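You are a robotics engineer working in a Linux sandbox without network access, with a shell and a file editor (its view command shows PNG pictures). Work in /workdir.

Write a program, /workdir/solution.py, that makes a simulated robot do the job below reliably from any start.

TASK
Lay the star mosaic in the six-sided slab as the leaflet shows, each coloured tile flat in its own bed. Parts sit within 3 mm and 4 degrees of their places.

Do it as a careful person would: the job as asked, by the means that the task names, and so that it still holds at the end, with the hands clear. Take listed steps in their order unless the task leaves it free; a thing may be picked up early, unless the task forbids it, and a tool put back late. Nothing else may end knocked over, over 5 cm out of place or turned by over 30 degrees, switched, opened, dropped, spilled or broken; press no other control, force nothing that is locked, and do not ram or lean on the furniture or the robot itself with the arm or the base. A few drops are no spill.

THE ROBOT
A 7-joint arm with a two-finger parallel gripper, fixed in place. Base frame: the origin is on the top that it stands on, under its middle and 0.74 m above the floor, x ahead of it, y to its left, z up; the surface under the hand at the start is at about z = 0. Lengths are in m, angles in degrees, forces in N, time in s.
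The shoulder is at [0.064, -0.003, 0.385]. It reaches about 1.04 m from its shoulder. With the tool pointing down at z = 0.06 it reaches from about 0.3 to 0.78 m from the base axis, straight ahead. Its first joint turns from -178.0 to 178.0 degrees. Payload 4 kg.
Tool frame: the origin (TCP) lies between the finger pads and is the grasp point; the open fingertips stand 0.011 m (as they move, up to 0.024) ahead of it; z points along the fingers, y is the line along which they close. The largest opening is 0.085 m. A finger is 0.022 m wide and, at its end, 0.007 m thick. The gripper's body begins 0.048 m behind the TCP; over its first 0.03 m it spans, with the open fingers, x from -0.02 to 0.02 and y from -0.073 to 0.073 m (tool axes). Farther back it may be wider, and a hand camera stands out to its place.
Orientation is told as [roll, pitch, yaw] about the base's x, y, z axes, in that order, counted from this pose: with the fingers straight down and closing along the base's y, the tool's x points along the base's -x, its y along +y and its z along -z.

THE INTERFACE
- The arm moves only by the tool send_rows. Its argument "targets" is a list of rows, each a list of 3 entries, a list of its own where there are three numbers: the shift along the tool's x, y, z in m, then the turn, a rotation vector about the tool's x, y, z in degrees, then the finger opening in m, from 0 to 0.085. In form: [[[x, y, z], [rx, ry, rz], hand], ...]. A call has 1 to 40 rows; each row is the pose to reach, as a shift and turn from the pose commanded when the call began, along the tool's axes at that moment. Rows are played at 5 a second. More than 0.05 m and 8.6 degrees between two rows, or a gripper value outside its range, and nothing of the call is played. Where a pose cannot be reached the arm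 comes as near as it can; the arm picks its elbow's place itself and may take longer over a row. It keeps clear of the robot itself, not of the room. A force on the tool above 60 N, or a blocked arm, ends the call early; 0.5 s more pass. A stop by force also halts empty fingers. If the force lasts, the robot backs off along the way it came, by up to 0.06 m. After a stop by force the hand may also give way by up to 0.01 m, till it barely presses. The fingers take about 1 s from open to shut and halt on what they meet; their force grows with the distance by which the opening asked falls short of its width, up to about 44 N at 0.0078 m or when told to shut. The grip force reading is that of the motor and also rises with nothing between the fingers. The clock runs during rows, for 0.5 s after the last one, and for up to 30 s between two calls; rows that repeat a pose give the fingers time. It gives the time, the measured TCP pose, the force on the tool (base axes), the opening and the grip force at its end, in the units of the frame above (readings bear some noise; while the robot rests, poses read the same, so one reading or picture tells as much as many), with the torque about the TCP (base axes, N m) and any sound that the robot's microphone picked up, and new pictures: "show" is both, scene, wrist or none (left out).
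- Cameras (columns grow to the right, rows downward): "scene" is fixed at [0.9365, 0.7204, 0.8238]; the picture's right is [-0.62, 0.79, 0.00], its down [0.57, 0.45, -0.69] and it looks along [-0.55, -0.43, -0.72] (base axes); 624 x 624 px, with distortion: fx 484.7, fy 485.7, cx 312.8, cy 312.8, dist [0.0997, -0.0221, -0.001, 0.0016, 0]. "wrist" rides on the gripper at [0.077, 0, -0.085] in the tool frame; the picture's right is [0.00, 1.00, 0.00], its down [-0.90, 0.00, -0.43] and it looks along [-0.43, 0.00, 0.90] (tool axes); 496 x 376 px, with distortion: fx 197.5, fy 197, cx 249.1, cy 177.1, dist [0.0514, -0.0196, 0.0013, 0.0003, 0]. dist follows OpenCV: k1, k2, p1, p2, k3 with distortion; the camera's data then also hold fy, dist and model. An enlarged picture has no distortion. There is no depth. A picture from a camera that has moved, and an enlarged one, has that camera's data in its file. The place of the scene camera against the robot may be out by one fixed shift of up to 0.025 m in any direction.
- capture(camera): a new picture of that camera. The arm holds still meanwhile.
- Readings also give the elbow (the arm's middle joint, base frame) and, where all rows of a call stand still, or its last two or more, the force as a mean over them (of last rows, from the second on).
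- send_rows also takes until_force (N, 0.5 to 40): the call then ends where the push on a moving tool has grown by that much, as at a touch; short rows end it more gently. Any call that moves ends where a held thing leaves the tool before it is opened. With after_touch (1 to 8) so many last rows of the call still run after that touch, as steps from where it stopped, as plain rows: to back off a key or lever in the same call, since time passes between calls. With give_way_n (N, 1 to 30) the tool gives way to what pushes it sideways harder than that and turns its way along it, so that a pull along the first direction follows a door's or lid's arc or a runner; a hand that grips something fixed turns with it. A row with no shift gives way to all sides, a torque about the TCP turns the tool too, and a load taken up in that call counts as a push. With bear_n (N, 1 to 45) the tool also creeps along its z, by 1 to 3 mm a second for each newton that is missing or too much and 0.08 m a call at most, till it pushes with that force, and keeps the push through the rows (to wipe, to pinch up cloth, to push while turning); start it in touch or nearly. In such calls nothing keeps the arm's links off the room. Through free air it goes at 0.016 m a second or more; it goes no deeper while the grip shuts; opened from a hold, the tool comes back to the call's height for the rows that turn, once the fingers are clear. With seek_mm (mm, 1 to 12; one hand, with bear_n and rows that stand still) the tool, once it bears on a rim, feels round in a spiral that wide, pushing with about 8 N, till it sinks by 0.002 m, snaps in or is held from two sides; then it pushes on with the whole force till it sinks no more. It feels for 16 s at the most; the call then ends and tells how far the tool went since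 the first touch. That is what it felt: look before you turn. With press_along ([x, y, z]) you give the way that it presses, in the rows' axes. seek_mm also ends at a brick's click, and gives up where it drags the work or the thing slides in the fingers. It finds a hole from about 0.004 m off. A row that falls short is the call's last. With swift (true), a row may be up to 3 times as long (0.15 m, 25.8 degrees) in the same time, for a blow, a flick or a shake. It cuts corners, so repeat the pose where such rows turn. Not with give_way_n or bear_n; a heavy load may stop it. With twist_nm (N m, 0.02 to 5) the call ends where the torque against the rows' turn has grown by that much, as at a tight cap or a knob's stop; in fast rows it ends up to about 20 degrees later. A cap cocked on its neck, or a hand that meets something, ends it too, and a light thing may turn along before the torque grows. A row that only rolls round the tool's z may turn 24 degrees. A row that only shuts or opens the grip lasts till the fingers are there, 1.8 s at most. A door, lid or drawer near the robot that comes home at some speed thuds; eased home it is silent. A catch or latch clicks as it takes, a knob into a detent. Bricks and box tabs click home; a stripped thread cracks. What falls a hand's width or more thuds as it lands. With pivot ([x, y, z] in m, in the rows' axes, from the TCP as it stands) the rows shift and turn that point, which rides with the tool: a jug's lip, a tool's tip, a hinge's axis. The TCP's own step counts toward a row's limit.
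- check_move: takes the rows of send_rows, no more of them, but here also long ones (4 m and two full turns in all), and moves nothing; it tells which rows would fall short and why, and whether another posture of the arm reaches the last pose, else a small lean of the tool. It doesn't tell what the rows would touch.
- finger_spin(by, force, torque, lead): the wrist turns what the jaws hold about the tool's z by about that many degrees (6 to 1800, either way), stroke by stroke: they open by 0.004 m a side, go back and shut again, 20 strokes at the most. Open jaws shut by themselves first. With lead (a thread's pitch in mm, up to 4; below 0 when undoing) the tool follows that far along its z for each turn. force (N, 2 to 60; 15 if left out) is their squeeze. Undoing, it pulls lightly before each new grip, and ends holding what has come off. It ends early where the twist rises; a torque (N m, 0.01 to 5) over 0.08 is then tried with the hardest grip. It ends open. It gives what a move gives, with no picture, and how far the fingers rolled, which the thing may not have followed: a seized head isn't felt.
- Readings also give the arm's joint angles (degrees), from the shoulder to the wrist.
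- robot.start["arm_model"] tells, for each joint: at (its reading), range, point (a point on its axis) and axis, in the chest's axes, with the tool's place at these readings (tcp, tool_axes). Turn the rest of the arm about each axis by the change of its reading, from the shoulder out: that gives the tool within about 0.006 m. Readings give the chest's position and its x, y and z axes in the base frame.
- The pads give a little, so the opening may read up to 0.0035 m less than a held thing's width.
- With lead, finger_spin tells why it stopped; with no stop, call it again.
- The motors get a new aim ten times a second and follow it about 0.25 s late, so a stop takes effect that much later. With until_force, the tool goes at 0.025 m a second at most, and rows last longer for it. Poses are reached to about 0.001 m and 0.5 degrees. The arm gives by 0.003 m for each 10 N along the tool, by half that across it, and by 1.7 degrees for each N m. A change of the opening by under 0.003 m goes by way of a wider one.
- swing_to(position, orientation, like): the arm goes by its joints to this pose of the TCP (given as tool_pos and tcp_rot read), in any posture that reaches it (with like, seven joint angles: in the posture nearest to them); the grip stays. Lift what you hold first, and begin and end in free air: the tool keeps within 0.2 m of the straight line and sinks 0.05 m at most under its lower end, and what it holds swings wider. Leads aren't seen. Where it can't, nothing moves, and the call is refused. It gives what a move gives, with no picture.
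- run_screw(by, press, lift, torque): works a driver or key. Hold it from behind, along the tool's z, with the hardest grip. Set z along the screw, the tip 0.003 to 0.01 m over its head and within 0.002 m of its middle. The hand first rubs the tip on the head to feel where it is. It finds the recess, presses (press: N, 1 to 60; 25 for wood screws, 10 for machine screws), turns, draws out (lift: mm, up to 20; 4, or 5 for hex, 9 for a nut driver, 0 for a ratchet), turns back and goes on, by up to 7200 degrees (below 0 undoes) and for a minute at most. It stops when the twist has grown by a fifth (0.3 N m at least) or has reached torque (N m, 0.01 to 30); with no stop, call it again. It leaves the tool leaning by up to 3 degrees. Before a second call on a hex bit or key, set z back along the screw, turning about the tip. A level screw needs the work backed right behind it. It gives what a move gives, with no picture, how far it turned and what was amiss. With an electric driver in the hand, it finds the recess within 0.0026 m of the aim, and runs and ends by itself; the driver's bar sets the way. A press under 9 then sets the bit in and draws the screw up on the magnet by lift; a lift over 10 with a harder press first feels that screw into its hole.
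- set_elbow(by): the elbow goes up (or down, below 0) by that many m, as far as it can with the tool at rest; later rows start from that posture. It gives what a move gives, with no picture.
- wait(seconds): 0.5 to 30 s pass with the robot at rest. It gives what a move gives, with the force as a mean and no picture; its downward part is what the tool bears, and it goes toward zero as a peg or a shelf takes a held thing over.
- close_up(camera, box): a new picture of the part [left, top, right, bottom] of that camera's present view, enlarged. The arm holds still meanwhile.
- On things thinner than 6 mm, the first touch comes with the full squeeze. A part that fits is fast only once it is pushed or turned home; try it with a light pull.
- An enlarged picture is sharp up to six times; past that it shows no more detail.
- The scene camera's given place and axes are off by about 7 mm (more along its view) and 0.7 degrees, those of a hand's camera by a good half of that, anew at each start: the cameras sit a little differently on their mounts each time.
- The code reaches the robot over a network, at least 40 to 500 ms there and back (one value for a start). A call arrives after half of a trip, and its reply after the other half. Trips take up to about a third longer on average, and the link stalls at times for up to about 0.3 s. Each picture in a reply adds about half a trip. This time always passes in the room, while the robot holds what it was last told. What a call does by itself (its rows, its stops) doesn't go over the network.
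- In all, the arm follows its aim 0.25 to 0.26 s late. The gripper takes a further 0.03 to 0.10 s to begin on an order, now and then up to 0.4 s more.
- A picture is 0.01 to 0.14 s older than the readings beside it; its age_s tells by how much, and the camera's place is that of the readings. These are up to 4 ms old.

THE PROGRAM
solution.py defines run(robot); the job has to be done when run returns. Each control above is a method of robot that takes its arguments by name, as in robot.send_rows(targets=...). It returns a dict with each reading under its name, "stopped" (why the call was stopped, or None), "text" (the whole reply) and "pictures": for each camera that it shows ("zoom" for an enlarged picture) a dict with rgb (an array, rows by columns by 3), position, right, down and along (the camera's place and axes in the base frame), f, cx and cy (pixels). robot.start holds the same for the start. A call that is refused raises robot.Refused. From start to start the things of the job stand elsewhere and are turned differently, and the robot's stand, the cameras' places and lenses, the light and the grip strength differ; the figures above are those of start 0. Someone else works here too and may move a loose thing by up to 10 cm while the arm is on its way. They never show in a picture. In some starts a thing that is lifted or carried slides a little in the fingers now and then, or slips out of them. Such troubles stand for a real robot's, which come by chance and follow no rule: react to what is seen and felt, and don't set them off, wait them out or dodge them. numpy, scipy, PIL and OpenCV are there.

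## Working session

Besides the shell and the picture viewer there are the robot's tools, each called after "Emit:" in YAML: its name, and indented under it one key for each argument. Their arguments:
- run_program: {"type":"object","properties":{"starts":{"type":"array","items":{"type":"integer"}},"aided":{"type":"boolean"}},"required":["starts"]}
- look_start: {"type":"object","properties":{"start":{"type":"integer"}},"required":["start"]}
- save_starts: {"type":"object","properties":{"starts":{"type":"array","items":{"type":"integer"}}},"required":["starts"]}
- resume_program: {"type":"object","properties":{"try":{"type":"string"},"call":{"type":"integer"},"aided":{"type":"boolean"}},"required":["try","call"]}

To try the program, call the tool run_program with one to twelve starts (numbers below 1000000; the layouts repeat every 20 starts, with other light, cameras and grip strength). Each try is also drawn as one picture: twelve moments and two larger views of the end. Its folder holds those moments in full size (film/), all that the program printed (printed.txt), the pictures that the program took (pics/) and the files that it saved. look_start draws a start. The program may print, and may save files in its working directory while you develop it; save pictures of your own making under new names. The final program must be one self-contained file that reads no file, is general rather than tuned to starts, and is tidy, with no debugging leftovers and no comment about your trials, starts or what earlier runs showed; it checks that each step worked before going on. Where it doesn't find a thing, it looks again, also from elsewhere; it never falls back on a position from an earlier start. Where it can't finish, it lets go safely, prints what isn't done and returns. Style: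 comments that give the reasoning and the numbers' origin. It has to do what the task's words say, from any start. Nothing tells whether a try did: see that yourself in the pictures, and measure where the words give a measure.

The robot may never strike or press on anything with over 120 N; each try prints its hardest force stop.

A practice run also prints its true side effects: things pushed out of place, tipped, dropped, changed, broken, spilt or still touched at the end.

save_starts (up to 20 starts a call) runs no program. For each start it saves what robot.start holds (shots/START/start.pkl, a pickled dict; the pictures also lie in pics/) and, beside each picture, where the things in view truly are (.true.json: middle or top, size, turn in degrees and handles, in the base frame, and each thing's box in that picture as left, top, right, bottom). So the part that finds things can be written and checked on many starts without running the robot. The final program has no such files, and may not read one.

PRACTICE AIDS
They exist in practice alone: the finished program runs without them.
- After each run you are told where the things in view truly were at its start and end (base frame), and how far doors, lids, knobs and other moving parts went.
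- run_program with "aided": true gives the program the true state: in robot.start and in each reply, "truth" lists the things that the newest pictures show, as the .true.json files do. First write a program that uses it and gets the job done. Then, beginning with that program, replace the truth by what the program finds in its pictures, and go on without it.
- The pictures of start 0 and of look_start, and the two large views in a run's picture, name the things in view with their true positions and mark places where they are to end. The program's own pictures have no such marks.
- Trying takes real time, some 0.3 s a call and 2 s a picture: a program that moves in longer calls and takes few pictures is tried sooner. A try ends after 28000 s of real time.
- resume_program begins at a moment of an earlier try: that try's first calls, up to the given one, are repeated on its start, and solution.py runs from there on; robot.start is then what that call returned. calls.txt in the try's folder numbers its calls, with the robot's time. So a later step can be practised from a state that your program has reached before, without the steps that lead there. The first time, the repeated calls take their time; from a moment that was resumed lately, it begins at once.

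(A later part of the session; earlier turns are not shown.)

```bash
cd /workdir && wc -l dev/p*.py solution.py && cat build.sh && cat dev/p0_head.py dev/p1_find.py
```

```text
   132 dev/p0_head.py
   281 dev/p1_find.py
   275 dev/p2_fit.py
   277 dev/p3_arm.py
   666 dev/p4_job.py
  1708 solution.py
  3339 total
#!/bin/bash
cd /workdir/dev; cat p0_head.py p1_find.py p2_fit.py p3_arm.py p4_job.py > ../solution.py
for f in "$@"; do cat $f.py >> ../solution.py; done
python -m py_compile ../solution.py && echo built $(wc -l < ../solution.py)
"""Lay the star mosaic: twelve rhombic tiles into the beds of a six-sided slab.

The fixed camera says roughly where things are. The hand camera, calibrated on
the slab at the start, measures each tile on the table, in the fingers and in
its bed. Tiles stand only 5 mm apart in the mosaic, less than a finger is thick,
so each is held by its top few millimetres and let go just above its bed.
"""
import itertools
from collections import namedtuple

import cv2
import numpy as np
from scipy.spatial.transform import Rotation

# ---------------------------------------------------------------- the things
# Lengths in m, angles in degrees. Sizes were measured on enlarged pictures and
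# heights by touching with the fingertips.
TILE_WIDTH = 0.0381        # between two parallel sides
TILE_LENGTH = 0.070        # between the two clipped sharp corners
TILE_HEIGHT = 0.014
# A tile's wall from the bottom up, as (height over its middle, inset). The wide
# chamfer underneath, which leads it into a bed, is all that marks its back.
TILE_PROFILE = ((-0.007, 0.0022), (-0.0046, 0.0), (0.0062, 0.0), (0.007, 0.0008))
BOARD_HEIGHT = 0.008       # the wooden boards that some tiles lie on
SLAB_RADIUS = 0.117        # middle to outer corner
SLAB_HEIGHT = 0.0185       # top of the rim and of the brass dividers
BED_FLOOR = 0.0138
BED_SIDE = 0.050           # side of a bed, from ridge to ridge of the dividers
MOSAIC_TOP = BED_FLOOR + TILE_HEIGHT
LEAFLET_WIDTH, LEAFLET_HEIGHT = 0.42, 0.265
LEAFLET_SETBACK = 0.145    # its top edge leans this far behind its lower edge
LEAFLET_DEPTH = 0.195      # its foot reaches this far back

# The leaflet's steps 2 to 6, in order: a colour and the bearings of its beds in
# the picture "from above" (0 is the right-hand corner, counter-clockwise).
# Bearings of corners are the outer beds; those between are the star's points.
STEPS = (("yellow", (30, 150, 270)), ("red", (90, 210, 330)),
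         ("blue", (0, 180)), ("teal", (60, 240)), ("white", (120, 300)))
COLOURS = tuple(colour for colour, _ in STEPS)

UP = np.array([0.0, 0.0, 1.0])


def turn(vector):
    """Rotation matrix of a rotation vector given in degrees."""
    return Rotation.from_rotvec(vector, degrees=True).as_matrix()


def yawed(angle):
    return turn([0.0, 0.0, angle])


def bearing(vector):
    return np.degrees(np.arctan2(vector[1], vector[0]))


def wrap(angle, period=360.0):
    return (angle + period / 2) % period - period / 2


def flat_distance(a, b):
    return np.hypot(a[0] - b[0], a[1] - b[1])


def best_of(results):
    """Of several (score, thing) pairs, the one with the highest score."""
    return max(results, key=lambda result: result[0])


class Pose:
    """A place p and axes R (as columns); a * b chains two poses."""

    def __init__(self, p, R=None):
        self.p = np.array(p, float)
        self.R = np.eye(3) if R is None else np.array(R, float)

    def __mul__(self, other):
        return Pose(self.p + self.R @ other.p, self.R @ other.R)

    def inverse(self):
        return Pose(-self.R.T @ self.p, self.R.T)

    def apply(self, points):
        return np.asarray(points) @ self.R.T + self.p

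    def shifted(self, shift):
        return Pose(self.p + shift, self.R)

    def angle_to(self, other):
        return np.degrees(Rotation.from_matrix(self.R.T @ other.R).magnitude())

    @property
    def yaw(self):
        return bearing(self.R[:, 0])

    @property
    def tilt(self):
        return np.degrees(np.arccos(min(1.0, abs(self.R[2, 2]))))


def lying(x, y, z, yaw):
    return Pose([x, y, z], yawed(yaw))


def ring(radius, angles, z=0.0):
    a = np.radians(np.asarray(angles, float))
    return np.stack([radius * np.cos(a), radius * np.sin(a), np.full(a.shape, z)], -1)


def tile_outline(grow=0.0):
    """Corners of a tile about its middle, x along its length, counter-clockwise."""
    half_short = (TILE_WIDTH / 2 + grow) / np.cos(np.radians(30))
    x = TILE_LENGTH / 2 + grow
    y = half_short - x * np.tan(np.radians(30))
    return np.array([[x, -y, 0], [x, y, 0], [0, half_short, 0],
                     [-x, y, 0], [-x, -y, 0], [0, -half_short, 0]])


def tile_corners(tile, grow=0.0):
    """The twelve corners of a tile at this pose."""
    outline, lift = tile_outline(grow), UP * TILE_HEIGHT / 2
    return tile.apply(np.concatenate([outline + lift, outline - lift]))


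def bed_pose(slab, angle):
    """Where the middle of a tile lies in the bed at this bearing of the slab."""
    star = angle % 60 != 0
    radius = BED_SIDE * (np.sqrt(3) / 2 if star else 1.5)
    middle = ring(radius, angle, BED_FLOOR + TILE_HEIGHT / 2)
    return slab * Pose(middle, yawed(angle if star else angle + 90))


# ------------------------------------------------------------------ pictures
class View:
    """A picture and its camera; mount corrects the camera's stated pose."""

    def __init__(self, picture, mount=None):
        self.rgb = np.asarray(picture["rgb"], np.float32)
        axes = np.array([picture["right"], picture["down"], picture["along"]], float).T
        self.stated = Pose(picture["position"], Rotation.from_matrix(axes).as_matrix())
        self.pose = self.stated if mount is None else self.stated * mount
        self.f = np.array([picture["f"], picture.get("fy", picture["f"])], float)
        self.centre = np.array([picture["cx"], picture["cy"]], float)
        self.dist = np.array(picture.get("dist", np.zeros(5)), float)
        self.covered = np.zeros(self.rgb.shape[:2], np.uint8)

    def project(self, points, pose=None):
        """Pixels of points; those behind or far beside the camera go off the picture."""
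        pose = self.pose if pose is None else pose
        q = (np.asarray(points) - pose.p) @ pose.R
        depth = np.maximum(q[..., 2], 1e-3)
        x, y = q[..., 0] / depth, q[..., 1] / depth
        r2 = x * x + y * y
        k1, k2, p1, p2, k3 = self.dist
        radial = 1 + r2 * (k1 + r2 * (k2 + r2 * k3))
        pixels = np.stack([x * radial + 2 * p1 * x * y + p2 * (r2 + 2 * x * x),
                           y * radial + p1 * (r2 + 2 * y * y) + 2 * p2 * x * y], -1)
        return np.where((r2 < 3.0)[..., None], pixels * self.f + self.centre, -1e4)

    def cover(self, solids):
        """Marks the parts of the picture that these convex solids hide."""
        for corners in solids:
            pixels = self.project(corners)
            pixels = pixels[pixels[:, 0] > -1e4]
            if len(pixels) > 2:
                cv2.fillConvexPoly(self.covered, cv2.convexHull(pixels.astype(np.int32)), 1)
        return self

    def shows(self, pixels, border=0):
        rows, columns = self.covered.shape
        u, v = np.round(pixels[..., 0]).astype(int), np.round(pixels[..., 1]).astype(int)
        return ((u >= border) & (u < columns - border) & (v >= border) & (v < rows - border)
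                & (self.covered[v.clip(0, rows - 1), u.clip(0, columns - 1)] == 0))

    def pixel_size(self, point):
        return np.linalg.norm(point - self.pose.p) / self.f[0]


def sample(image, pixels):
    """Values of an image at a 2-D array of pixel places; 0 outside it."""
    pixels = pixels.astype(np.float32)
    return cv2.remap(image, pixels[..., 0], pixels[..., 1], cv2.INTER_LINEAR)


def blur(image, sigma):
    return cv2.GaussianBlur(image, (0, 0), sigma) if sigma > 0.3 else image


def ramp(x, zero, one):
    """0 at zero, 1 at one, straight between them and level beyond."""
    return np.clip((x - zero) / (one - zero), 0, 1).astype(np.float32)


class Plan:
    """A picture redrawn as from straight above, for things at height z."""

    def __init__(self, view, z, cell, low=(-0.25, -0.85), high=(1.05, 0.95)):
        self.cell, self.low = cell, np.array(low[:2], float)
        x, y = np.meshgrid(np.arange(low[0], high[0], cell), np.arange(low[1], high[1], cell))
        self.points = np.stack([x, y, np.full(x.shape, z)], -1)
        pixels = np.concatenate([view.project(part).astype(np.float32)
                                 for part in np.array_split(self.points, 1 + x.size // 20000)])
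        middle = self.points[x.shape[0] // 2, x.shape[1] // 2]
        self.rgb = sample(blur(view.rgb, 0.4 * cell / view.pixel_size(middle)), pixels)
        self.seen = view.shows(pixels)

    def stencil(self, outline, yaw, reach):
        """Mask of a turned outline, as a filter kernel that reaches so far."""
        n = int(np.ceil(reach / self.cell))
        corners = (outline @ yawed(yaw).T)[:, :2] / self.cell + n
        mask = np.zeros((2 * n + 1, 2 * n + 1), np.uint8)
        cv2.fillPoly(mask, [np.round(corners * 16).astype(np.int32)], 255, cv2.LINE_AA, 4)
        return mask.astype(np.float32) / 255


def mean_under(image, kernel):
    return cv2.filter2D(image, -1, kernel / kernel.sum(), borderType=cv2.BORDER_CONSTANT)


def table_colour(view):
    """The grey table's colour, as the commonest dull and fairly bright colour.

    It serves as the white balance, since cast and brightness vary.
    """
    plan = Plan(view, 0.0, 0.005, (0.1, -0.45), (0.75, 0.7))
    rgb = plan.rgb[plan.seen]
    top = rgb.max(-1)
    grey = rgb[(rgb.min(-1) > 0.72 * top) & (top > 0.35 * np.percentile(top, 90)) & (rgb[:, 2] > 0.95 * rgb[:, 0])]
    return np.median(grey, axis=0) if len(grey) > 100 else np.full(3, 150, np.float32)


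def colour_maps(rgb, grey):
    """For each pixel, how well (0 to 1) it suits each tile colour and the ground.

    Against the table as grey, the hues are: red 0, boards 32, yellow 44, teal
    176, blue 229. Tiles are saturated 0.5 to 0.85, boards 0.4 to 0.5, and white
    tiles 0.1, at 1.4 or more times the table's brightness.
    """
    hue, saturation, value = cv2.split(cv2.cvtColor((rgb / grey).astype(np.float32),
                                                    cv2.COLOR_RGB2HSV))

    def near(middle, width):
        return ramp(np.abs(wrap(hue - middle)), width + 6, width)

    lit = ramp(value, 0.15, 0.3)
    dull = ramp(saturation, 0.28, 0.2)
    maps = {"red": near(-4, 12) * ramp(saturation, 0.25, 0.45) * lit,
            "yellow": near(50, 12) * ramp(saturation + (hue - 40) / 60, 0.5, 0.65) * lit,
            "blue": near(230, 18) * ramp(saturation, 0.22, 0.4) * lit,
            "teal": near(176, 16) * ramp(saturation, 0.22, 0.4) * lit}
    table = ramp(saturation, 0.2, 0.12) * ramp(value, 0.45, 0.6) * ramp(value, 1.4, 1.25)
    board = near(32, 7) * ramp(saturation, 0.2, 0.3) * ramp(saturation, 0.65, 0.56)
    maps.update(table=table, board=board * ramp(value, 0.7, 0.9), dull=dull, value=value)
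    return maps


def strip_outline(grow=0.0):
    """A tile that stands on its side, as seen from above."""
    return np.array([[1, -1, 0], [1, 1, 0], [-1, 1, 0], [-1, -1, 0]]) * [0.03 + grow, TILE_HEIGHT / 2 + grow, 0]


def find_tiles(view, grey, tumbled=(), cell=0.003, z=0.016, **window):
    """Tiles in a picture, best first, as (score, colour, rough pose, on ground).

    A tile is a rhombus full of one colour with a band around it that is not.
    The band starts 6 mm out, since a slanting view also shows the tile's sides.
    For the tumbled colours a narrow strip counts too.
    """
    plan = Plan(view, z, cell, **window)
    maps = colour_maps(plan.rgb, grey)
    # Light falls off over the table, so white is judged against the table nearby.
    small = cv2.resize(np.dstack([maps["table"] * maps["value"], maps["table"]]), None,
                       fx=0.2, fy=0.2, interpolation=cv2.INTER_AREA)
    small = cv2.resize(blur(small, 0.05 / (5 * cell)), plan.seen.shape[::-1])
    level = (small[..., 0] + 0.02) / (small[..., 1] + 0.02)
    maps["white"] = maps["dull"] * ramp(maps["value"] / level, 1.1, 1.3)
    ground = np.maximum(maps["table"], maps["board"])
    shapes = list(itertools.product((tile_outline, strip_outline), range(0, 180, 10)))
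    cores = [plan.stencil(outline(-0.002), yaw, 0.052) for outline, yaw in shapes]
    bands = [plan.stencil(outline(0.016), yaw, 0.052)
             - plan.stencil(outline(0.006), yaw, 0.052) for outline, yaw in shapes]
    small, large, slack = (2 * round(size / cell) + 1 for size in (0.014, 0.05, 0.007))
    patch_size = (len(cores[0]) + slack - 1,) * 2
    found = []
    for colour in COLOURS:
        own, count = maps[colour], len(shapes) // (1 if colour in tumbled else 2)
        # The glaze mirrors the lamps: a white patch on a coloured tile counts in part.
        glazed = own if colour == "white" else np.maximum(own, 0.5 * maps["white"])
        blobs = cv2.blur(blur(glazed, 0.005 / cell), (small, small)) - cv2.blur(own, (large, large))
        blobs *= cv2.blur(own, (small, small)) > 0.15
        peaks = (blobs > 0.25) & (blobs >= cv2.dilate(blobs, np.ones((small, small), np.uint8)))
        for row, column in np.argwhere(peaks)[np.argsort(-blobs[peaks])[:25]]:
            middle = (float(column), float(row))
            inner, outer, floor = (cv2.getRectSubPix(m, patch_size, middle) for m in (glazed, own, ground))
            scores = np.array([cv2.matchTemplate(inner, core / core.sum(), cv2.TM_CCORR)
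                               - 1.5 * cv2.matchTemplate(outer, band / band.sum(), cv2.TM_CCORR)
                               for core, band in zip(cores[:count], bands)])
            k, j, i = np.unravel_index(scores.argmax(), scores.shape)
            if scores[k, j, i] > 0.45:
                x, y = plan.low + cell * (np.array([column + i, row + j]) - slack // 2)
                grounded = cv2.matchTemplate(floor, bands[k] / bands[k].sum(), cv2.TM_CCORR)[j, i]
                found.append((float(scores[k, j, i]), colour,
                              lying(x, y, z - TILE_HEIGHT / 2, shapes[k][1]), grounded > 0.5))
    found.sort(key=lambda tile: -tile[0])
    kept = []
    for tile in found:
        if all(flat_distance(tile[2].p, other[2].p) > 0.03 for other in kept):
            kept.append(tile)
    return kept


def colour_of(view, grey, tile):
    """The colour of the tile at this pose. Glare may whiten most of it, so a little colour is enough."""
    spots = tile_outline(-0.004) * np.linspace(0.2, 1, 5)[:, None, None] + UP * TILE_HEIGHT / 2
    pixels = view.project(tile.apply(spots))
    maps, seen = colour_maps(sample(view.rgb, pixels), grey), view.shows(pixels)
    return max(COLOURS, key=lambda colour: 0.15 * seen.sum() if colour == "white" else maps[colour][seen].sum())


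def shifted_sum(image, offsets, pad):
    """Sum of a padded image over these offsets (columns, rows), for every place."""
    rows, columns = image.shape[0] - 2 * pad, image.shape[1] - 2 * pad
    total = np.zeros((rows, columns), np.float32)
    for i, j in np.round(offsets).astype(int) + pad:
        total += image[j:j + rows, i:i + columns]
    return total


def brassiness(rgb):
    """Excess of red over blue in a white-balanced picture."""
    return ((rgb[..., 0] - rgb[..., 2]) / (rgb[..., 0] + rgb[..., 2] + 0.2)).astype(np.float32)


def dividers():
    """The two ends of each brass divider's ridge, in the slab's axes."""
    return [(ring(BED_SIDE, angle, SLAB_HEIGHT), end) for angle in range(0, 360, 60)
            for end in (UP * SLAB_HEIGHT,
                        *ring(BED_SIDE * np.sqrt(3), [angle - 30, angle + 30], SLAB_HEIGHT))]


def points_along(a, b, spacing):
    count = max(1, round(np.linalg.norm(b - a) / spacing))
    return a + np.outer((np.arange(count) + 0.5) / count, b - a)


def find_slab(view, grey, **window):
    """The slab as (score, rough pose): six edges, darker inside, round a brass star.

    Steps and thin lines are used instead of shades, which the arm's shadow spoils.
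    """
    cell, pad = 0.003, 42
    plan = Plan(view, SLAB_HEIGHT, cell, **window)
    rgb = plan.rgb / grey
    seen = cv2.erode(plan.seen.astype(np.float32), np.ones((7, 7), np.uint8))
    shade = blur(np.log(rgb.mean(-1) + 0.15).astype(np.float32), 1.0)
    slope_y, slope_x = np.gradient(shade)
    dull = ramp(np.ptp(rgb, axis=-1) / (rgb.max(-1) + 0.05), 0.35, 0.2)
    brass = brassiness(rgb)
    lines = np.pad(blur(ramp(brass - cv2.medianBlur(brass, 5), 0.0, 0.05), 0.8) * seen, pad)
    star = np.concatenate([points_along(a, b, 0.01)[1:-1] for a, b in dividers()])
    best = (-1.0, None)
    for yaw in range(0, 60, 3):
        score = shifted_sum(lines, (star @ yawed(yaw).T)[:, :2] / cell, pad) / len(star)
        for angle in range(yaw, yaw + 360, 60):
            x, y, _ = ring(1.0, angle + 30)
            rise = slope_x * x + slope_y * y - 2 * np.abs(slope_y * x - slope_x * y)
            side = points_along(*ring(SLAB_RADIUS, [angle, angle + 60]), 0.012)[:, :2] / cell
            score += shifted_sum(np.pad(ramp(rise, 0.0, 0.03) * seen, pad), side, pad) / (6 * len(side))
            score += (shifted_sum(np.pad(dull, pad), 0.92 * side, pad) / len(side) - 1) / 12
        row, column = np.unravel_index(score.argmax(), score.shape)
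        if score[row, column] > best[0]:
            best = (float(score[row, column]), lying(*plan.points[row, column, :2], 0.0, yaw))
    return best


def find_leaflet(view, grey):
    """The leaflet as (score, pose): middle of its lower edge, x along the print.

    It is known by its two rows of four dark drawings on a leaning white sheet;
    the score is the correlation of that pattern with the picture.
    """
    across = np.linspace(-0.202, 0.202, 17)
    shares = np.array([0.04, 0.2, 0.36, 0.44, 0.52, 0.633, 0.76, 0.86])
    # Brightness of the drawings against the paper, in the two rows that cross them.
    pattern = np.ones((len(shares), len(across)))
    for row, shades in ((1, (0.6, 0.6, 0.4, 0.4)), (5, (0.35, 0.6, 0.6, 0.6))):
        for panel, shade in enumerate(shades):
            pattern[row, 4 * panel + 1:4 * panel + 4] = shade
    pattern = (pattern - pattern.mean()) / pattern.std()
    cell, pad = 0.008, 40
    plans = [Plan(view, share * LEAFLET_HEIGHT, cell) for share in shares]
    layers = [np.pad(np.where(plan.seen, (plan.rgb / grey).mean(-1), 0.85).astype(np.float32), pad,
                     constant_values=0.85) for plan in plans]
    rows, columns = plans[0].seen.shape
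    best = (-1.0, None)
    for yaw in range(0, 360, 4):
        total, squares, match = np.zeros((3, rows, columns), np.float32)
        for layer, share, weights in zip(layers, shares, pattern):
            offsets = np.outer(across, yawed(yaw)[:2, 0]) + share * LEAFLET_SETBACK * yawed(yaw)[:2, 1]
            for (i, j), weight in zip(np.round(offsets / cell).astype(int) + pad, weights):
                part = layer[j:j + rows, i:i + columns]
                total += part
                squares += part * part
                match += np.float32(weight) * part
        mean = total / pattern.size
        spread = np.sqrt(np.maximum(squares / pattern.size - mean ** 2, 0) + 0.07 ** 2)
        score = match / pattern.size / spread * (mean > 0.65)
        row, column = np.unravel_index(score.argmax(), score.shape)
        if score[row, column] > best[0]:
            best = (float(score[row, column]), lying(*plans[0].points[row, column, :2], 0.0, yaw))
    return best
```

```bash
cd /workdir && cat dev/p2_fit.py
```

```text
# ------------------------------------------------------ fitting shapes to edges
class Marks:
    """Points on a model's edges and where one picture shows those edges."""

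    def __init__(self, view, image, pose, points, tangents, outwards, reach, kind, span=0.002):
        """Searches up to reach (m) across each edge, averaging span (m) along it.

        kind is "step" for any change of colour, "fall" for a drop of the image
        going outward, and "line" for the middle of a bright stripe.
        """
        self.view, self.points = view, points
        placed = pose.apply(points)
        pixels = view.project(placed)
        along = view.project(placed + span * tangents @ pose.R.T) - pixels
        normals = along[:, ::-1] * [1, -1] / (np.linalg.norm(along, axis=1, keepdims=True) + 1e-9)
        out = view.project(placed + 0.001 * outwards @ pose.R.T) - pixels
        self.normals = normals * np.where((normals * out).sum(1) < 0, -1, 1)[:, None]
        self.scale = np.linalg.norm(placed - view.pose.p, axis=1) / view.f[0]
        limit = max(reach / self.scale.mean(), 1.5)
        step = max(0.5, limit / 16)
        offsets = step * np.arange(-round(limit / step) - 3, round(limit / step) + 4)
        grid = (pixels[:, None, None] + offsets[None, :, None, None] * self.normals[:, None, None]
                + np.linspace(-1, 1, 7)[None, None, :, None] * along[:, None, None])
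        profile = sample(image, grid.reshape(len(points), -1, 2))
        profile = profile.reshape(*grid.shape[:3], -1).mean(2)
        slope = (profile[:, 4:] - profile[:, :-4])
        if kind == "line":
            wide = max(1, round(0.001 / self.scale.mean() / step))
            strength = cv2.GaussianBlur(profile[..., 0], (6 * wide + 1, 1), wide)[:, 2:-2]
            strength = strength - strength.min(1, keepdims=True)
        else:
            strength = np.linalg.norm(slope, axis=2) if kind == "step" else -slope[..., 0]
        offsets = offsets[2:-2]
        left, middle, right = strength[:, :-2], strength[:, 1:-1], strength[:, 2:]
        merit = middle * (middle >= left) * (middle > right) * np.exp(-0.7 * (offsets[1:-1] / limit) ** 2)
        k = merit.argmax(1)
        a, b, c = (part[np.arange(len(points)), k] for part in (left, middle, right))
        shift = offsets[k + 1] + step * np.clip(0.5 * (a - c) / np.minimum(a - 2 * b + c, -1e-9), -0.5, 0.5)
        self.found = pixels + shift[:, None] * self.normals
        self.visible = view.shows(pixels, 2) & view.shows(self.found, 2)
        self.strength = b * (merit.max(1) > 0)
        self.worth = self.weights = np.ones(len(points))

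    def weigh(self, faint, clear, worth=1.0):
        self.worth = self.visible * worth
        self.weights = ramp(self.strength, faint, clear) * self.worth
        return self

    def misses(self, pose, camera=None):
        """How far (m) each model point lies from its edge, for these poses."""
        pixels = self.view.project(pose.apply(self.points), camera)
        return ((pixels - self.found) * self.normals).sum(1) * self.scale

    def agreement(self, pose):
        """Worth of the points with an edge within 0.5 mm or a pixel, and of all in view."""
        close = np.abs(self.misses(pose)) < np.maximum(0.0005, self.scale)
        return np.array([self.worth[close & (self.weights > 0.2 * self.worth)].sum(), self.worth.sum()])


def robust_fit(misses, size, scale, stiffness):
    """Gauss-Newton steps from zero with Cauchy weights, so stray edges count little.

    misses(x) gives residuals and their weights; stiffness pulls each x to zero.
    """
    x = np.zeros(size)
    for _ in range(4):
        residuals, weights = misses(x)
        jacobian = np.array([misses(x + 1e-2 * unit)[0] - residuals for unit in np.eye(size)]).T / 1e-2
        weights = weights / (1 + (residuals / scale) ** 2) / scale ** 2
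        normal = jacobian.T @ (weights[:, None] * jacobian) + np.diag(stiffness)
        x -= np.linalg.solve(normal, jacobian.T @ (weights * residuals) + stiffness * x)
    return x


def nudged(pose, x):
    """The pose shifted by x[:3] mm and turned by x[3:] degrees, in its own axes."""
    return pose * Pose(x[:3] / 1000, turn(x[3:6]))


# How far a fit may well move a pose, in mm and degrees: any way, or only on a level.
FREE = np.array([9, 9, 9, 9, 9, 9])
FLAT = np.array([9, 9, 1e-3, 1e-3, 1e-3, 9])


def refit(pose, marks, scale, freedom):
    """The pose that best suits the marks; freedom is the likely change in mm and degrees."""
    weights = np.concatenate([m.weights for m in marks])

    def misses(x):
        trial = nudged(pose, x)
        return np.concatenate([m.misses(trial) for m in marks]), weights

    return nudged(pose, robust_fit(misses, 6, scale, 1 / np.square(freedom)))


def tile_edges(face_up):
    """Points on a tile's edges: rows of place, direction and the normals of both faces."""
    profile = TILE_PROFILE if face_up else [(-z, inset) for z, inset in TILE_PROFILE[::-1]]
    rings = np.array([tile_outline(-inset) + z * UP for z, inset in profile])
    walls = np.cross(np.roll(rings, -1, 1)[:-1] - rings[:-1], rings[1:] - rings[:-1])
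    walls /= np.linalg.norm(walls, axis=-1, keepdims=True)
    normals = np.concatenate([np.tile(-UP, (1, 6, 1)), walls, np.tile(UP, (1, 6, 1))])
    edges = []
    for k in range(6):
        edges += [(rings[j, k], rings[j, (k + 1) % 6], normals[j, k], normals[j + 1, k]) for j in range(4)]
        edges.append((rings[1, k], rings[2, k], normals[2, k - 1], normals[2, k]))
    return np.array([(point, (b - a) / np.linalg.norm(b - a), first, second)
                     for a, b, first, second in edges for point in points_along(a, b, 0.0045)])


TILE_EDGES = {face_up: tile_edges(face_up) for face_up in (True, False)}


def tile_image(view, colour, grey):
    """An image that is high on a tile of this colour and lower around it."""
    rgb = blur(view.rgb, 1.0) / grey
    red, green, blue = cv2.split(rgb)
    if colour == "white":
        return np.log(rgb.min(-1) + 0.15).astype(np.float32)
    excess = {"yellow": 0.25 * red + 0.75 * green - blue, "red": red - 1.3 * green + 0.3 * blue,
              "blue": blue - (red + green) / 2, "teal": (green + blue) / 2 - red}[colour]
    return (excess / (rgb.max(-1) + 0.25)).astype(np.float32)


class TileFit:
    """Fits a tile's pose to an enlarged picture."""

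    def __init__(self, view, colour, grey, face_up=True):
        self.view, self.face_up = view, face_up
        self.own = tile_image(view, colour, grey)
        # On a log scale an edge is as strong in shadow as in light.
        self.logs = np.log(blur(view.rgb, 0.8) + 25)
        # The sides of a white tile may be as grey as the table; then its top is what stands out.
        self.guides = ("outline", "top") if colour == "white" else ("outline",)

    def marks(self, pose, reach, guide=None):
        """Marks on all edges in sight, or for a rough search on the guiding ones."""
        points, tangents, lower, upper = TILE_EDGES[self.face_up].transpose(1, 0, 2)
        sight = pose.inverse().apply(self.view.pose.p) - points
        sight /= np.linalg.norm(sight, axis=1, keepdims=True)
        facing = np.array([(lower * sight).sum(1), (upper * sight).sum(1)])
        outline = (facing.min(0) < 0) & (facing.max(0) > 0)
        # The wall's upper edge shows within the outline too, unless it is seen at a glance.
        crease = (np.abs(lower[:, 2]) < 0.1) & (upper[:, 2] > 0.1) & (facing.min(0) > 0.1)
        top = crease | (outline & (upper[:, 2] > 0.1))
        chosen = {"outline": outline, "top": top, None: outline | crease}[guide]
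        outwards = np.where(outline[:, None], lower + upper, lower - upper)
        outwards -= sight * (outwards * sight).sum(1, keepdims=True)
        image, kind = (self.own, "fall") if guide else (self.logs, "step")
        marks = Marks(self.view, image, pose, points[chosen], tangents[chosen], outwards[chosen], reach, kind)
        return marks.weigh(0.01, 0.06) if guide else marks.weigh(0.015, 0.08, np.where(outline[chosen], 1, 0.3))

    def fit(self, guess, reach=0.006, freedom=FREE):
        """(Share of the edges in view that agree, pose), starting from a pose up to reach off.

        Height and tilt show only faintly, so they are let loose as the search narrows.
        """
        results = []
        for guide in self.guides:
            pose = guess
            for search, loose in ((0.006, 1), (0.004, 2), (0.0025, 4), (0.0015, 8),
                                  (0.001, 8), (0.0007, 8), (0.0006, 8)):
                if search <= reach:
                    marks = self.marks(pose, search, guide if search > 0.001 else None)
                    pose = refit(pose, [marks], search / 3, np.minimum(freedom, [9, 9, loose, loose, loose, 9]))
            agreeing, in_view = marks.agreement(pose)
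            results.append((agreeing / max(in_view, 24), pose))
        return best_of(results)

    def at_height(self, pose, z):
        """The pose laid level and slid along the line of sight to this height."""
        sight = pose.p - self.view.pose.p
        return lying(*(pose.p + sight * (z - pose.p[2]) / sight[2]), pose.yaw)

    def best(self, guesses, levels):
        """The best fit: level at one of the likely heights, unless a free one is clearly better.

        A known height is more exact than what the picture alone tells.
        """
        level = best_of([self.fit(self.at_height(guesses[0], z), freedom=FLAT) for z in levels])
        free = (0.0, None)
        for guess in [level[1]] + guesses:
            if max(level[0], free[0]) < 0.92:
                free = best_of([free, self.fit(guess)])
        return free if free[0] > level[0] + 0.1 else level


def shows_its_back(view, tile):
    """Whether a view from above shows the wide chamfer's inner edge round most of the tile.

    The change of shade 2.2 mm inside the outline is set against that further in.
    It is under 0.007 on a face, and from 0.03 (white) upward on a back.
    """
    outline, logs, excess = tile_outline(), np.log(view.rgb + 25), []
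    for k in (1, 2, 4, 5):
        a, b = outline[k], outline[(k + 1) % 6]
        inward = np.outer(np.arange(0.0014, 0.0046, 0.0001), np.cross(UP, b - a) / np.linalg.norm(b - a))
        grid = np.linspace(a, b, 80)[10:-10, None] + inward + UP * TILE_HEIGHT / 2
        profiles = sample(logs, view.project(tile.apply(grid))).reshape(4, 15, -1, 3).mean(1)
        change = np.linalg.norm(profiles[:, 6:] - profiles[:, :-6], axis=2)
        excess += list(change[:, :11].max(1) - change[:, -11:].max(1))
    return np.percentile(excess, 25) > 0.018


DIVIDER = np.array([[-0.0015, BED_FLOOR], [-0.0015, 0.0165], [0, SLAB_HEIGHT],
                    [0.0015, 0.0165], [0.0015, BED_FLOOR]])     # cross-section of a brass strip


def slab_marks(view, grey, slab, reach):
    """Marks on the slab's outer edge and on the middle of its brass dividers."""
    eye = slab.inverse().apply(view.pose.p)
    rim, brass = [], []
    for angle in range(0, 360, 60):
        a, b = ring(SLAB_RADIUS, [angle, angle + 60], SLAB_HEIGHT)
        tangent, outward = (b - a) / SLAB_RADIUS, ring(1.0, angle + 30)
        # Where the outer wall is only just in view, its two edges run together.
        if not 0 < (eye - a) @ outward < 0.12 * eye[2]:
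            rim += [(*point, *tangent, *outward) for point in points_along(a, b, 0.008)]
    for a, b in dividers():
        tangent = (b - a) / BED_SIDE
        across = np.cross(tangent, UP)
        # Seen aslant, the strip's wall shows too and shifts the middle of the stripe.
        slant = (eye - a) @ across / (eye[2] - SLAB_HEIGHT)
        seen = DIVIDER[:, 0] + (SLAB_HEIGHT - DIVIDER[:, 1]) * slant
        shift = across * (seen.min() + seen.max()) / 2
        brass += [(*(point + shift), *tangent, *across) for point in points_along(a, b, 0.007)[1:-1]]
    rgb = blur(view.rgb, 0.8) / grey
    marks = []
    for rows, image, kind, faint, clear in ((rim, np.log(rgb + 0.15), "step", 0.015, 0.1),
                                            (brass, brassiness(rgb), "line", 0.02, 0.1)):
        rows = np.array(rows)
        search = max(reach, 0.003) if kind == "line" else reach
        marks.append(Marks(view, image.astype(np.float32), slab, rows[:, :3], rows[:, 3:6],
                           rows[:, 6:], search, kind, 0.003).weigh(faint, clear))
    return marks


def fit_slab(view, grey, slab, reach, freedom=FLAT):
    """(Share of the edges in view that agree, pose) of the slab."""
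    for search in (0.012, 0.008, 0.005, 0.003, 0.0015, 0.001):
        if search <= reach:
            marks = slab_marks(view, grey, slab, search)
            slab = refit(slab, marks, search / 3, freedom)
    agreeing, in_view = sum(m.agreement(slab) for m in marks)
    return agreeing / max(in_view, 40), slab


def calibrate(views, grey, slabs):
    """The hand camera's error on its mount, from several views of the slab.

    The error turns and shifts with the hand while the slab stays put, which tells
    them apart. slabs holds the slab's apparent pose in each view. Gives the share of
    edges that agree, the mount correction and the slab's pose.
    """
    mount, poses = Pose([0, 0, 0]), slabs
    slab = lying(*slabs[0].p[:2], 0.0, slabs[0].yaw)
    for search, scale in ((0.003, 0.004), (0.003, 0.001), (0.0015, 0.0005), (0.001, 0.0003)):
        marks = [m for view, pose in zip(views, poses) for m in slab_marks(view, grey, pose, search)]
        weights = np.concatenate([m.weights for m in marks])

        def unpack(x):
            return nudged(mount, x[:6]), nudged(slab, np.array([x[6], x[7], 0, 0, 0, x[8]]))

        def misses(x):
            trial_mount, trial_slab = unpack(x)
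            return np.concatenate([m.misses(trial_slab, m.view.stated * trial_mount) for m in marks]), weights

        mount, slab = unpack(robust_fit(misses, 9, scale, 1 / np.square([9, 9, 9, 0.3, 0.3, 0.3, 30, 30, 10])))
        poses = [slab] * len(views)
        for view in views:
            view.pose = view.stated * mount
    agreeing, in_view = sum(m.agreement(slab) for m in marks)
    return agreeing / max(in_view, 1), mount, slab
```

```bash
cd /workdir && cat dev/p3_arm.py
```

```text
# ------------------------------------------------------------------- the arm
# From the arm model in robot.start: the first joint's axis, the shoulder, and
# the wrist joint's distance behind the TCP.
AXIS = np.array([0.06, 0.0, 0.0])
SHOULDER = np.array([0.06, 0.0, 0.385])
WRIST_BACK = 0.3095
UPPER_ARM, FOREARM = 0.421, 0.314
# The elbow's range lets the wrist lie 0.237 to 0.735 m from the shoulder.
WRIST_SPAN = (0.248, 0.722)
# Joint 7 is at its stop when the camera is on the robot's side of the hand
# (spin 0 or -360) and in mid-range when it is on the far side (-180).
SPIN_RANGE = (-335.0, -25.0)
# Joint 6 ends at 117; bent the other way, past straight, the wrist may come back upside down.
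BEND_RANGE = (-12.0, 112.0)
POINTING_DOWN = np.diag([-1.0, 1.0, -1.0])
FINGER_WIDTH = 0.022
OPEN, SHUT = 0.085, 0.0


def tip_lead(opening):
    """How far the fingertips stand ahead of the TCP; found by touching the table."""
    return np.interp(opening, [0, 0.02, 0.038, 0.045, 0.06, 0.07, 0.085],
                     [0.0238, 0.0238, 0.0226, 0.0217, 0.019, 0.0162, 0.0108])


def to_polar(pose):
    """A tool pose as bearing, radius, height, spin and lean about the first joint."""
    azimuth = bearing(pose.p - AXIS)
    relative = yawed(-azimuth) @ pose.R @ POINTING_DOWN
    hinge = np.cross(UP, relative[:, 2])
    sine = np.linalg.norm(hinge)
    lean = hinge / max(sine, 1e-9) * np.degrees(np.arctan2(sine, relative[2, 2]))
    spin = bearing((turn(-lean) @ relative)[:, 0]) % 360 - 360
    return np.array([azimuth, flat_distance(pose.p, AXIS), pose.p[2], spin, lean[0], lean[1]])


def from_polar(polar):
    azimuth, radius, z, spin, lean_x, lean_y = polar
    return Pose(AXIS + ring(radius, azimuth, z),
                yawed(azimuth) @ turn([lean_x, lean_y, 0]) @ yawed(spin) @ POINTING_DOWN)


def wrist_of(pose):
    return pose.p - WRIST_BACK * pose.R[:, 2]


def elbow_circle(pose):
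    """The elbow's possible places: their middle, and the radii to the top and the side."""
    arm = wrist_of(pose) - SHOULDER
    span = np.linalg.norm(arm)
    along = min((UPPER_ARM ** 2 - FOREARM ** 2 + span ** 2) / (2 * span), UPPER_ARM)
    side = np.cross(arm, UP)
    side *= np.sqrt(UPPER_ARM ** 2 - along ** 2) / np.linalg.norm(side)
    return SHOULDER + arm * along / span, np.cross(side, arm / span), side


def forearm_shape(pose):
    """Balls (x, y, z, radius) where the forearm may be; the more the hand leans,
    the further the arm swings its elbow aside."""
    middle, top, side = elbow_circle(pose)
    swing = np.radians(min(50 + pose.tilt, 100)) * np.linspace(-1, 1, 5)[:, None]
    elbows = middle + np.cos(swing) * top + np.sin(swing) * side
    points = np.linspace(wrist_of(pose), elbows, 5).reshape(-1, 3)
    return np.column_stack([points, np.full(len(points), 0.055)])


def wrist_bend(pose):
    """How far the hand points inward of the forearm's line, with the elbow at the top."""
    middle, top, side = elbow_circle(pose)
    forearm, hand = wrist_of(pose) - middle - top, pose.R[:, 2]
    return np.degrees(np.arctan2(np.cross(hand, forearm) @ side / np.linalg.norm(side), hand @ forearm))


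def in_reach(pose):
    span = np.linalg.norm(wrist_of(pose) - SHOULDER)
    return (WRIST_SPAN[0] <= span <= WRIST_SPAN[1] and SPIN_RANGE[0] <= to_polar(pose)[3] <= SPIN_RANGE[1]
            and BEND_RANGE[0] <= wrist_bend(pose) <= BEND_RANGE[1])


def pulled_into_reach(pose):
    """The pose, shifted level just so far that the elbow can serve it."""
    arm = wrist_of(pose) - SHOULDER
    span = np.clip(np.linalg.norm(arm), *WRIST_SPAN)
    level = np.hypot(*arm[:2])
    wanted = np.sqrt(max(span ** 2 - arm[2] ** 2, 0))
    return pose.shifted(arm * [1, 1, 0] * (wanted / level - 1))


def backed_off(pose, distance):
    return pose.shifted(-distance * pose.R[:, 2])


def straight(start, goal, step=0.04, turn_step=8.0):
    """Rows along a straight line, within the limits for one row."""
    twist = Rotation.from_matrix(goal.R @ start.R.T).as_rotvec(degrees=True)
    count = int(max(np.linalg.norm(goal.p - start.p) / step, np.linalg.norm(twist) / turn_step)) + 1
    return [Pose(start.p + share * (goal.p - start.p), turn(share * twist) @ start.R)
            for share in np.arange(1, count + 1) / count]


def hand_shape(opening):
    """The hand as balls (x, y, z, radius) in tool axes, from its data and side views."""
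    lead, half = tip_lead(opening), opening / 2
    balls = [(0, 0, -0.09, 0.045), (0, 0, -0.14, 0.045), (0, 0, -0.2, 0.045),
             (0, 0, -0.26, 0.05), (0, 0, -0.31, 0.06), (0.087, 0, -0.108, 0.026),
             (-0.045, 0, -0.12, 0.025)]
    for side in (-1, 1):
        balls += [(0, side * (half + 0.012), lead - 0.055, 0.018), (0, side * 0.058, -0.07, 0.018),
                  (0.06, side * 0.03, -0.165, 0.028)]
        for x in (-FINGER_WIDTH / 2, 0, FINGER_WIDTH / 2):
            balls += [(x, side * half, lead, 0), (x, side * (half + 0.0075), lead, 0),
                      (x, side * (half + 0.014), lead - 0.016, 0)]
    return np.array(balls)


def hand_outline(opening):
    """Convex solids (tool axes) that cover the hand in its camera's picture."""
    lead, half = tip_lead(opening) + 0.002, opening / 2
    solids = [[(x, side * y, -0.047) for x, y in ((0.022, 0.07), (-0.06, 0.115)) for side in (-1, 1)]]
    for side in (-1, 1):
        knuckle = [(x, side * y, lead - 0.04) for x in (-0.014, 0.014) for y in (half - 0.002, half + 0.025)]
        tip = [(x, side * y, lead) for x in (-0.013, 0.013) for y in (half - 0.002, half + 0.012)]
        root = [(x, side * y, -0.048) for x in (-0.02, 0.022) for y in (0.01, 0.072)]
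        solids += [tip + knuckle, knuckle + root]
    return solids


def grip_on(side, pitch, depth):
    """The tool's pose in a tile's axes, closing along the bearing side.

    The hand leans by pitch about its closing line, the lower corner of each
    fingertip is depth below the tile's top, and the part of the pads that
    touches is centred on the tile, so that it hangs level.
    """
    y = ring(1.0, side)
    z = turn(pitch * y) @ -UP
    x = np.cross(y, z)
    tip = UP * (TILE_HEIGHT / 2 - depth + FINGER_WIDTH / 2 * abs(x[2]))
    across, back = np.meshgrid(np.linspace(-0.5, 0.5, 23) * FINGER_WIDTH, np.linspace(0, 0.02, 41))
    pad = tip + np.outer(across, x) - np.outer(back, z)
    tip = tip - pad[pad[:, 2] < TILE_HEIGHT / 2].mean(0) * [1, 1, 0]
    return Pose(tip - tip_lead(TILE_WIDTH if side else TILE_LENGTH) * z, np.array([x, y, z]).T)


def prism_gap(points, pose, normals, half_width, top):
    """Distance of points from an upright prism with sides at these bearings."""
    local = pose.inverse().apply(points)
    sideways = np.abs(local @ ring(1.0, normals).T).max(-1) - half_width
    return np.maximum(sideways, local[..., 2] - top)


def leaflet_gap(points, leaflet):
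    """Distance of points from the wedge that the leaflet and its foot fill."""
    x, y, z = np.moveaxis(leaflet.inverse().apply(points), -1, 0)
    face = (z * LEAFLET_SETBACK - y * LEAFLET_HEIGHT) / np.hypot(LEAFLET_SETBACK, LEAFLET_HEIGHT)
    outside = np.stack([np.abs(x) - LEAFLET_WIDTH / 2,
                        np.maximum.reduce([face, z - LEAFLET_HEIGHT, y - LEAFLET_DEPTH, -y])])
    return np.linalg.norm(np.maximum(outside, 0), axis=0) + np.minimum(outside.max(0), 0)


class Arm:
    """Moves in base-frame poses. Rows are reckoned from the measured pose, so an
    early stop or a row that falls short leaves no error behind."""

    def __init__(self, robot):
        self.robot = robot
        self.opening = OPEN
        self.note(robot.start)

    def note(self, reply):
        self.reply = reply
        rotation = Rotation.from_euler("xyz", reply["tcp_rot"], degrees=True).as_matrix()
        self.pose = Pose(reply["tool_pos"], rotation @ POINTING_DOWN)

    @property
    def gap(self):
        return self.reply["opening"]

    def targets(self, poses):
        """Poses as rows; a turn that goes on past half a circle keeps its sense."""
        rows, last = [], np.zeros(3)
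        for pose in poses:
            step = self.pose.inverse() * pose
            short = Rotation.from_matrix(step.R).as_rotvec(degrees=True)
            long = short * (1 - 360 / max(np.linalg.norm(short), 1e-6))
            last = long if np.linalg.norm(long - last) < np.linalg.norm(short - last) - 1 else short
            rows.append([step.p.tolist(), last.tolist(), float(self.opening)])
        return rows

    def follow(self, poses, opening=None, **options):
        """Plays the poses as rows; true if the arm came to the last one."""
        if opening is not None:
            self.opening = opening
        for first in range(0, len(poses), 21):       # 21 rows turn by under half a circle
            part = poses[first:first + 21]
            lead_in = straight(self.pose, part[0], 0.048)[:-1]
            self.note(self.robot.send_rows(targets=self.targets(lead_in + part)[:40], **options))
            if (self.reply["stopped"] or np.linalg.norm(self.pose.p - part[-1].p) > 0.012
                    or self.pose.angle_to(part[-1]) > 3):
                return False
        return True

    def line(self, goal, opening=None, step=0.04, **options):
        return self.follow(straight(self.pose, goal, step), opening, **options)

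    def feel(self, goal, force=4.0):
        """A slow straight move that ends at a touch; true if nothing was touched."""
        return self.line(goal, step=0.004, until_force=force)

    def settle(self, goal):
        """The joints stick, by up to 2 mm at the tool; small corrections take that out."""
        for _ in range(3):
            if flat_distance(self.pose.p, goal.p) < 0.0011 and abs(self.pose.p[2] - goal.p[2]) < 0.0007:
                break
            if not self.feel(goal):
                return False
        return True

    def grip(self, opening):
        self.follow([self.pose], opening)

    def raise_elbow(self):
        """The elbow drifts aside as the hand spins; at its highest it is clear of everything."""
        middle, top, _ = elbow_circle(self.pose)
        sunk = middle[2] + top[2] - self.reply["elbow"][2]
        if sunk > 0.03:
            self.note(self.robot.set_elbow(by=float(sunk)))

    @property
    def wrist_inverted(self):
        joints = self.reply["joint angles"]
        return abs(joints[4]) > 90 and joints[5] < 0

    def right_wrist(self):
        """Swings into the twin posture, with joints 5 and 7 half a turn on and joint 6 mirrored."""
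        like = np.array(self.reply["joint angles"], float)
        like[[4, 6]] = wrap(like[[4, 6]] + 180)
        like[5] *= -1
        try:
            self.note(self.robot.swing_to(position=self.reply["tool_pos"], orientation=self.reply["tcp_rot"],
                                          like=like.tolist()))
        except self.robot.Refused:
            pass               # the arm works on as it is, within narrower limits

    def can_follow(self, poses):
        poses = poses[::-1][::len(poses) // 40 + 1][::-1]
        try:
            return "short" not in self.robot.check_move(targets=self.targets(poses))["text"]
        except self.robot.Refused:
            return False

    @property
    def spin(self):
        """The spin counted from the joint readings, so a full turn is not lost."""
        joints = self.reply["joint angles"]
        rough = joints[6] + joints[4] * np.cos(np.radians(joints[5])) - 180
        return rough + wrap(to_polar(self.pose)[3] - rough)

    def route(self, goal, height, timing=1.0):
        """Rows up to the height, round the first joint, and down to the goal.

        Going round keeps clear of the robot's own stand. With a timing above 1
        the hand does its spinning late, with one below 1 early.
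        """
        start, end = to_polar(self.pose), to_polar(goal)
        start[3] = self.spin
        start[2], end[2] = max(start[2], height), max(end[2], height)
        shares = np.linspace(0, 1, 41)[:, None] ** [1, 1, 1, timing, 1, 1]
        corners = [pulled_into_reach(from_polar(polar)) for polar in start + shares * (end - start)]
        dense = [self.pose]
        for corner in corners + [goal]:
            dense += straight(dense[-1], corner, 0.01, 2)
        rows = [self.pose]
        for pose, following in zip(dense, dense[1:]):
            if np.linalg.norm(following.p - rows[-1].p) > 0.045 or following.angle_to(rows[-1]) > 8:
                rows.append(pose)
        return rows[1:] + [goal]
```

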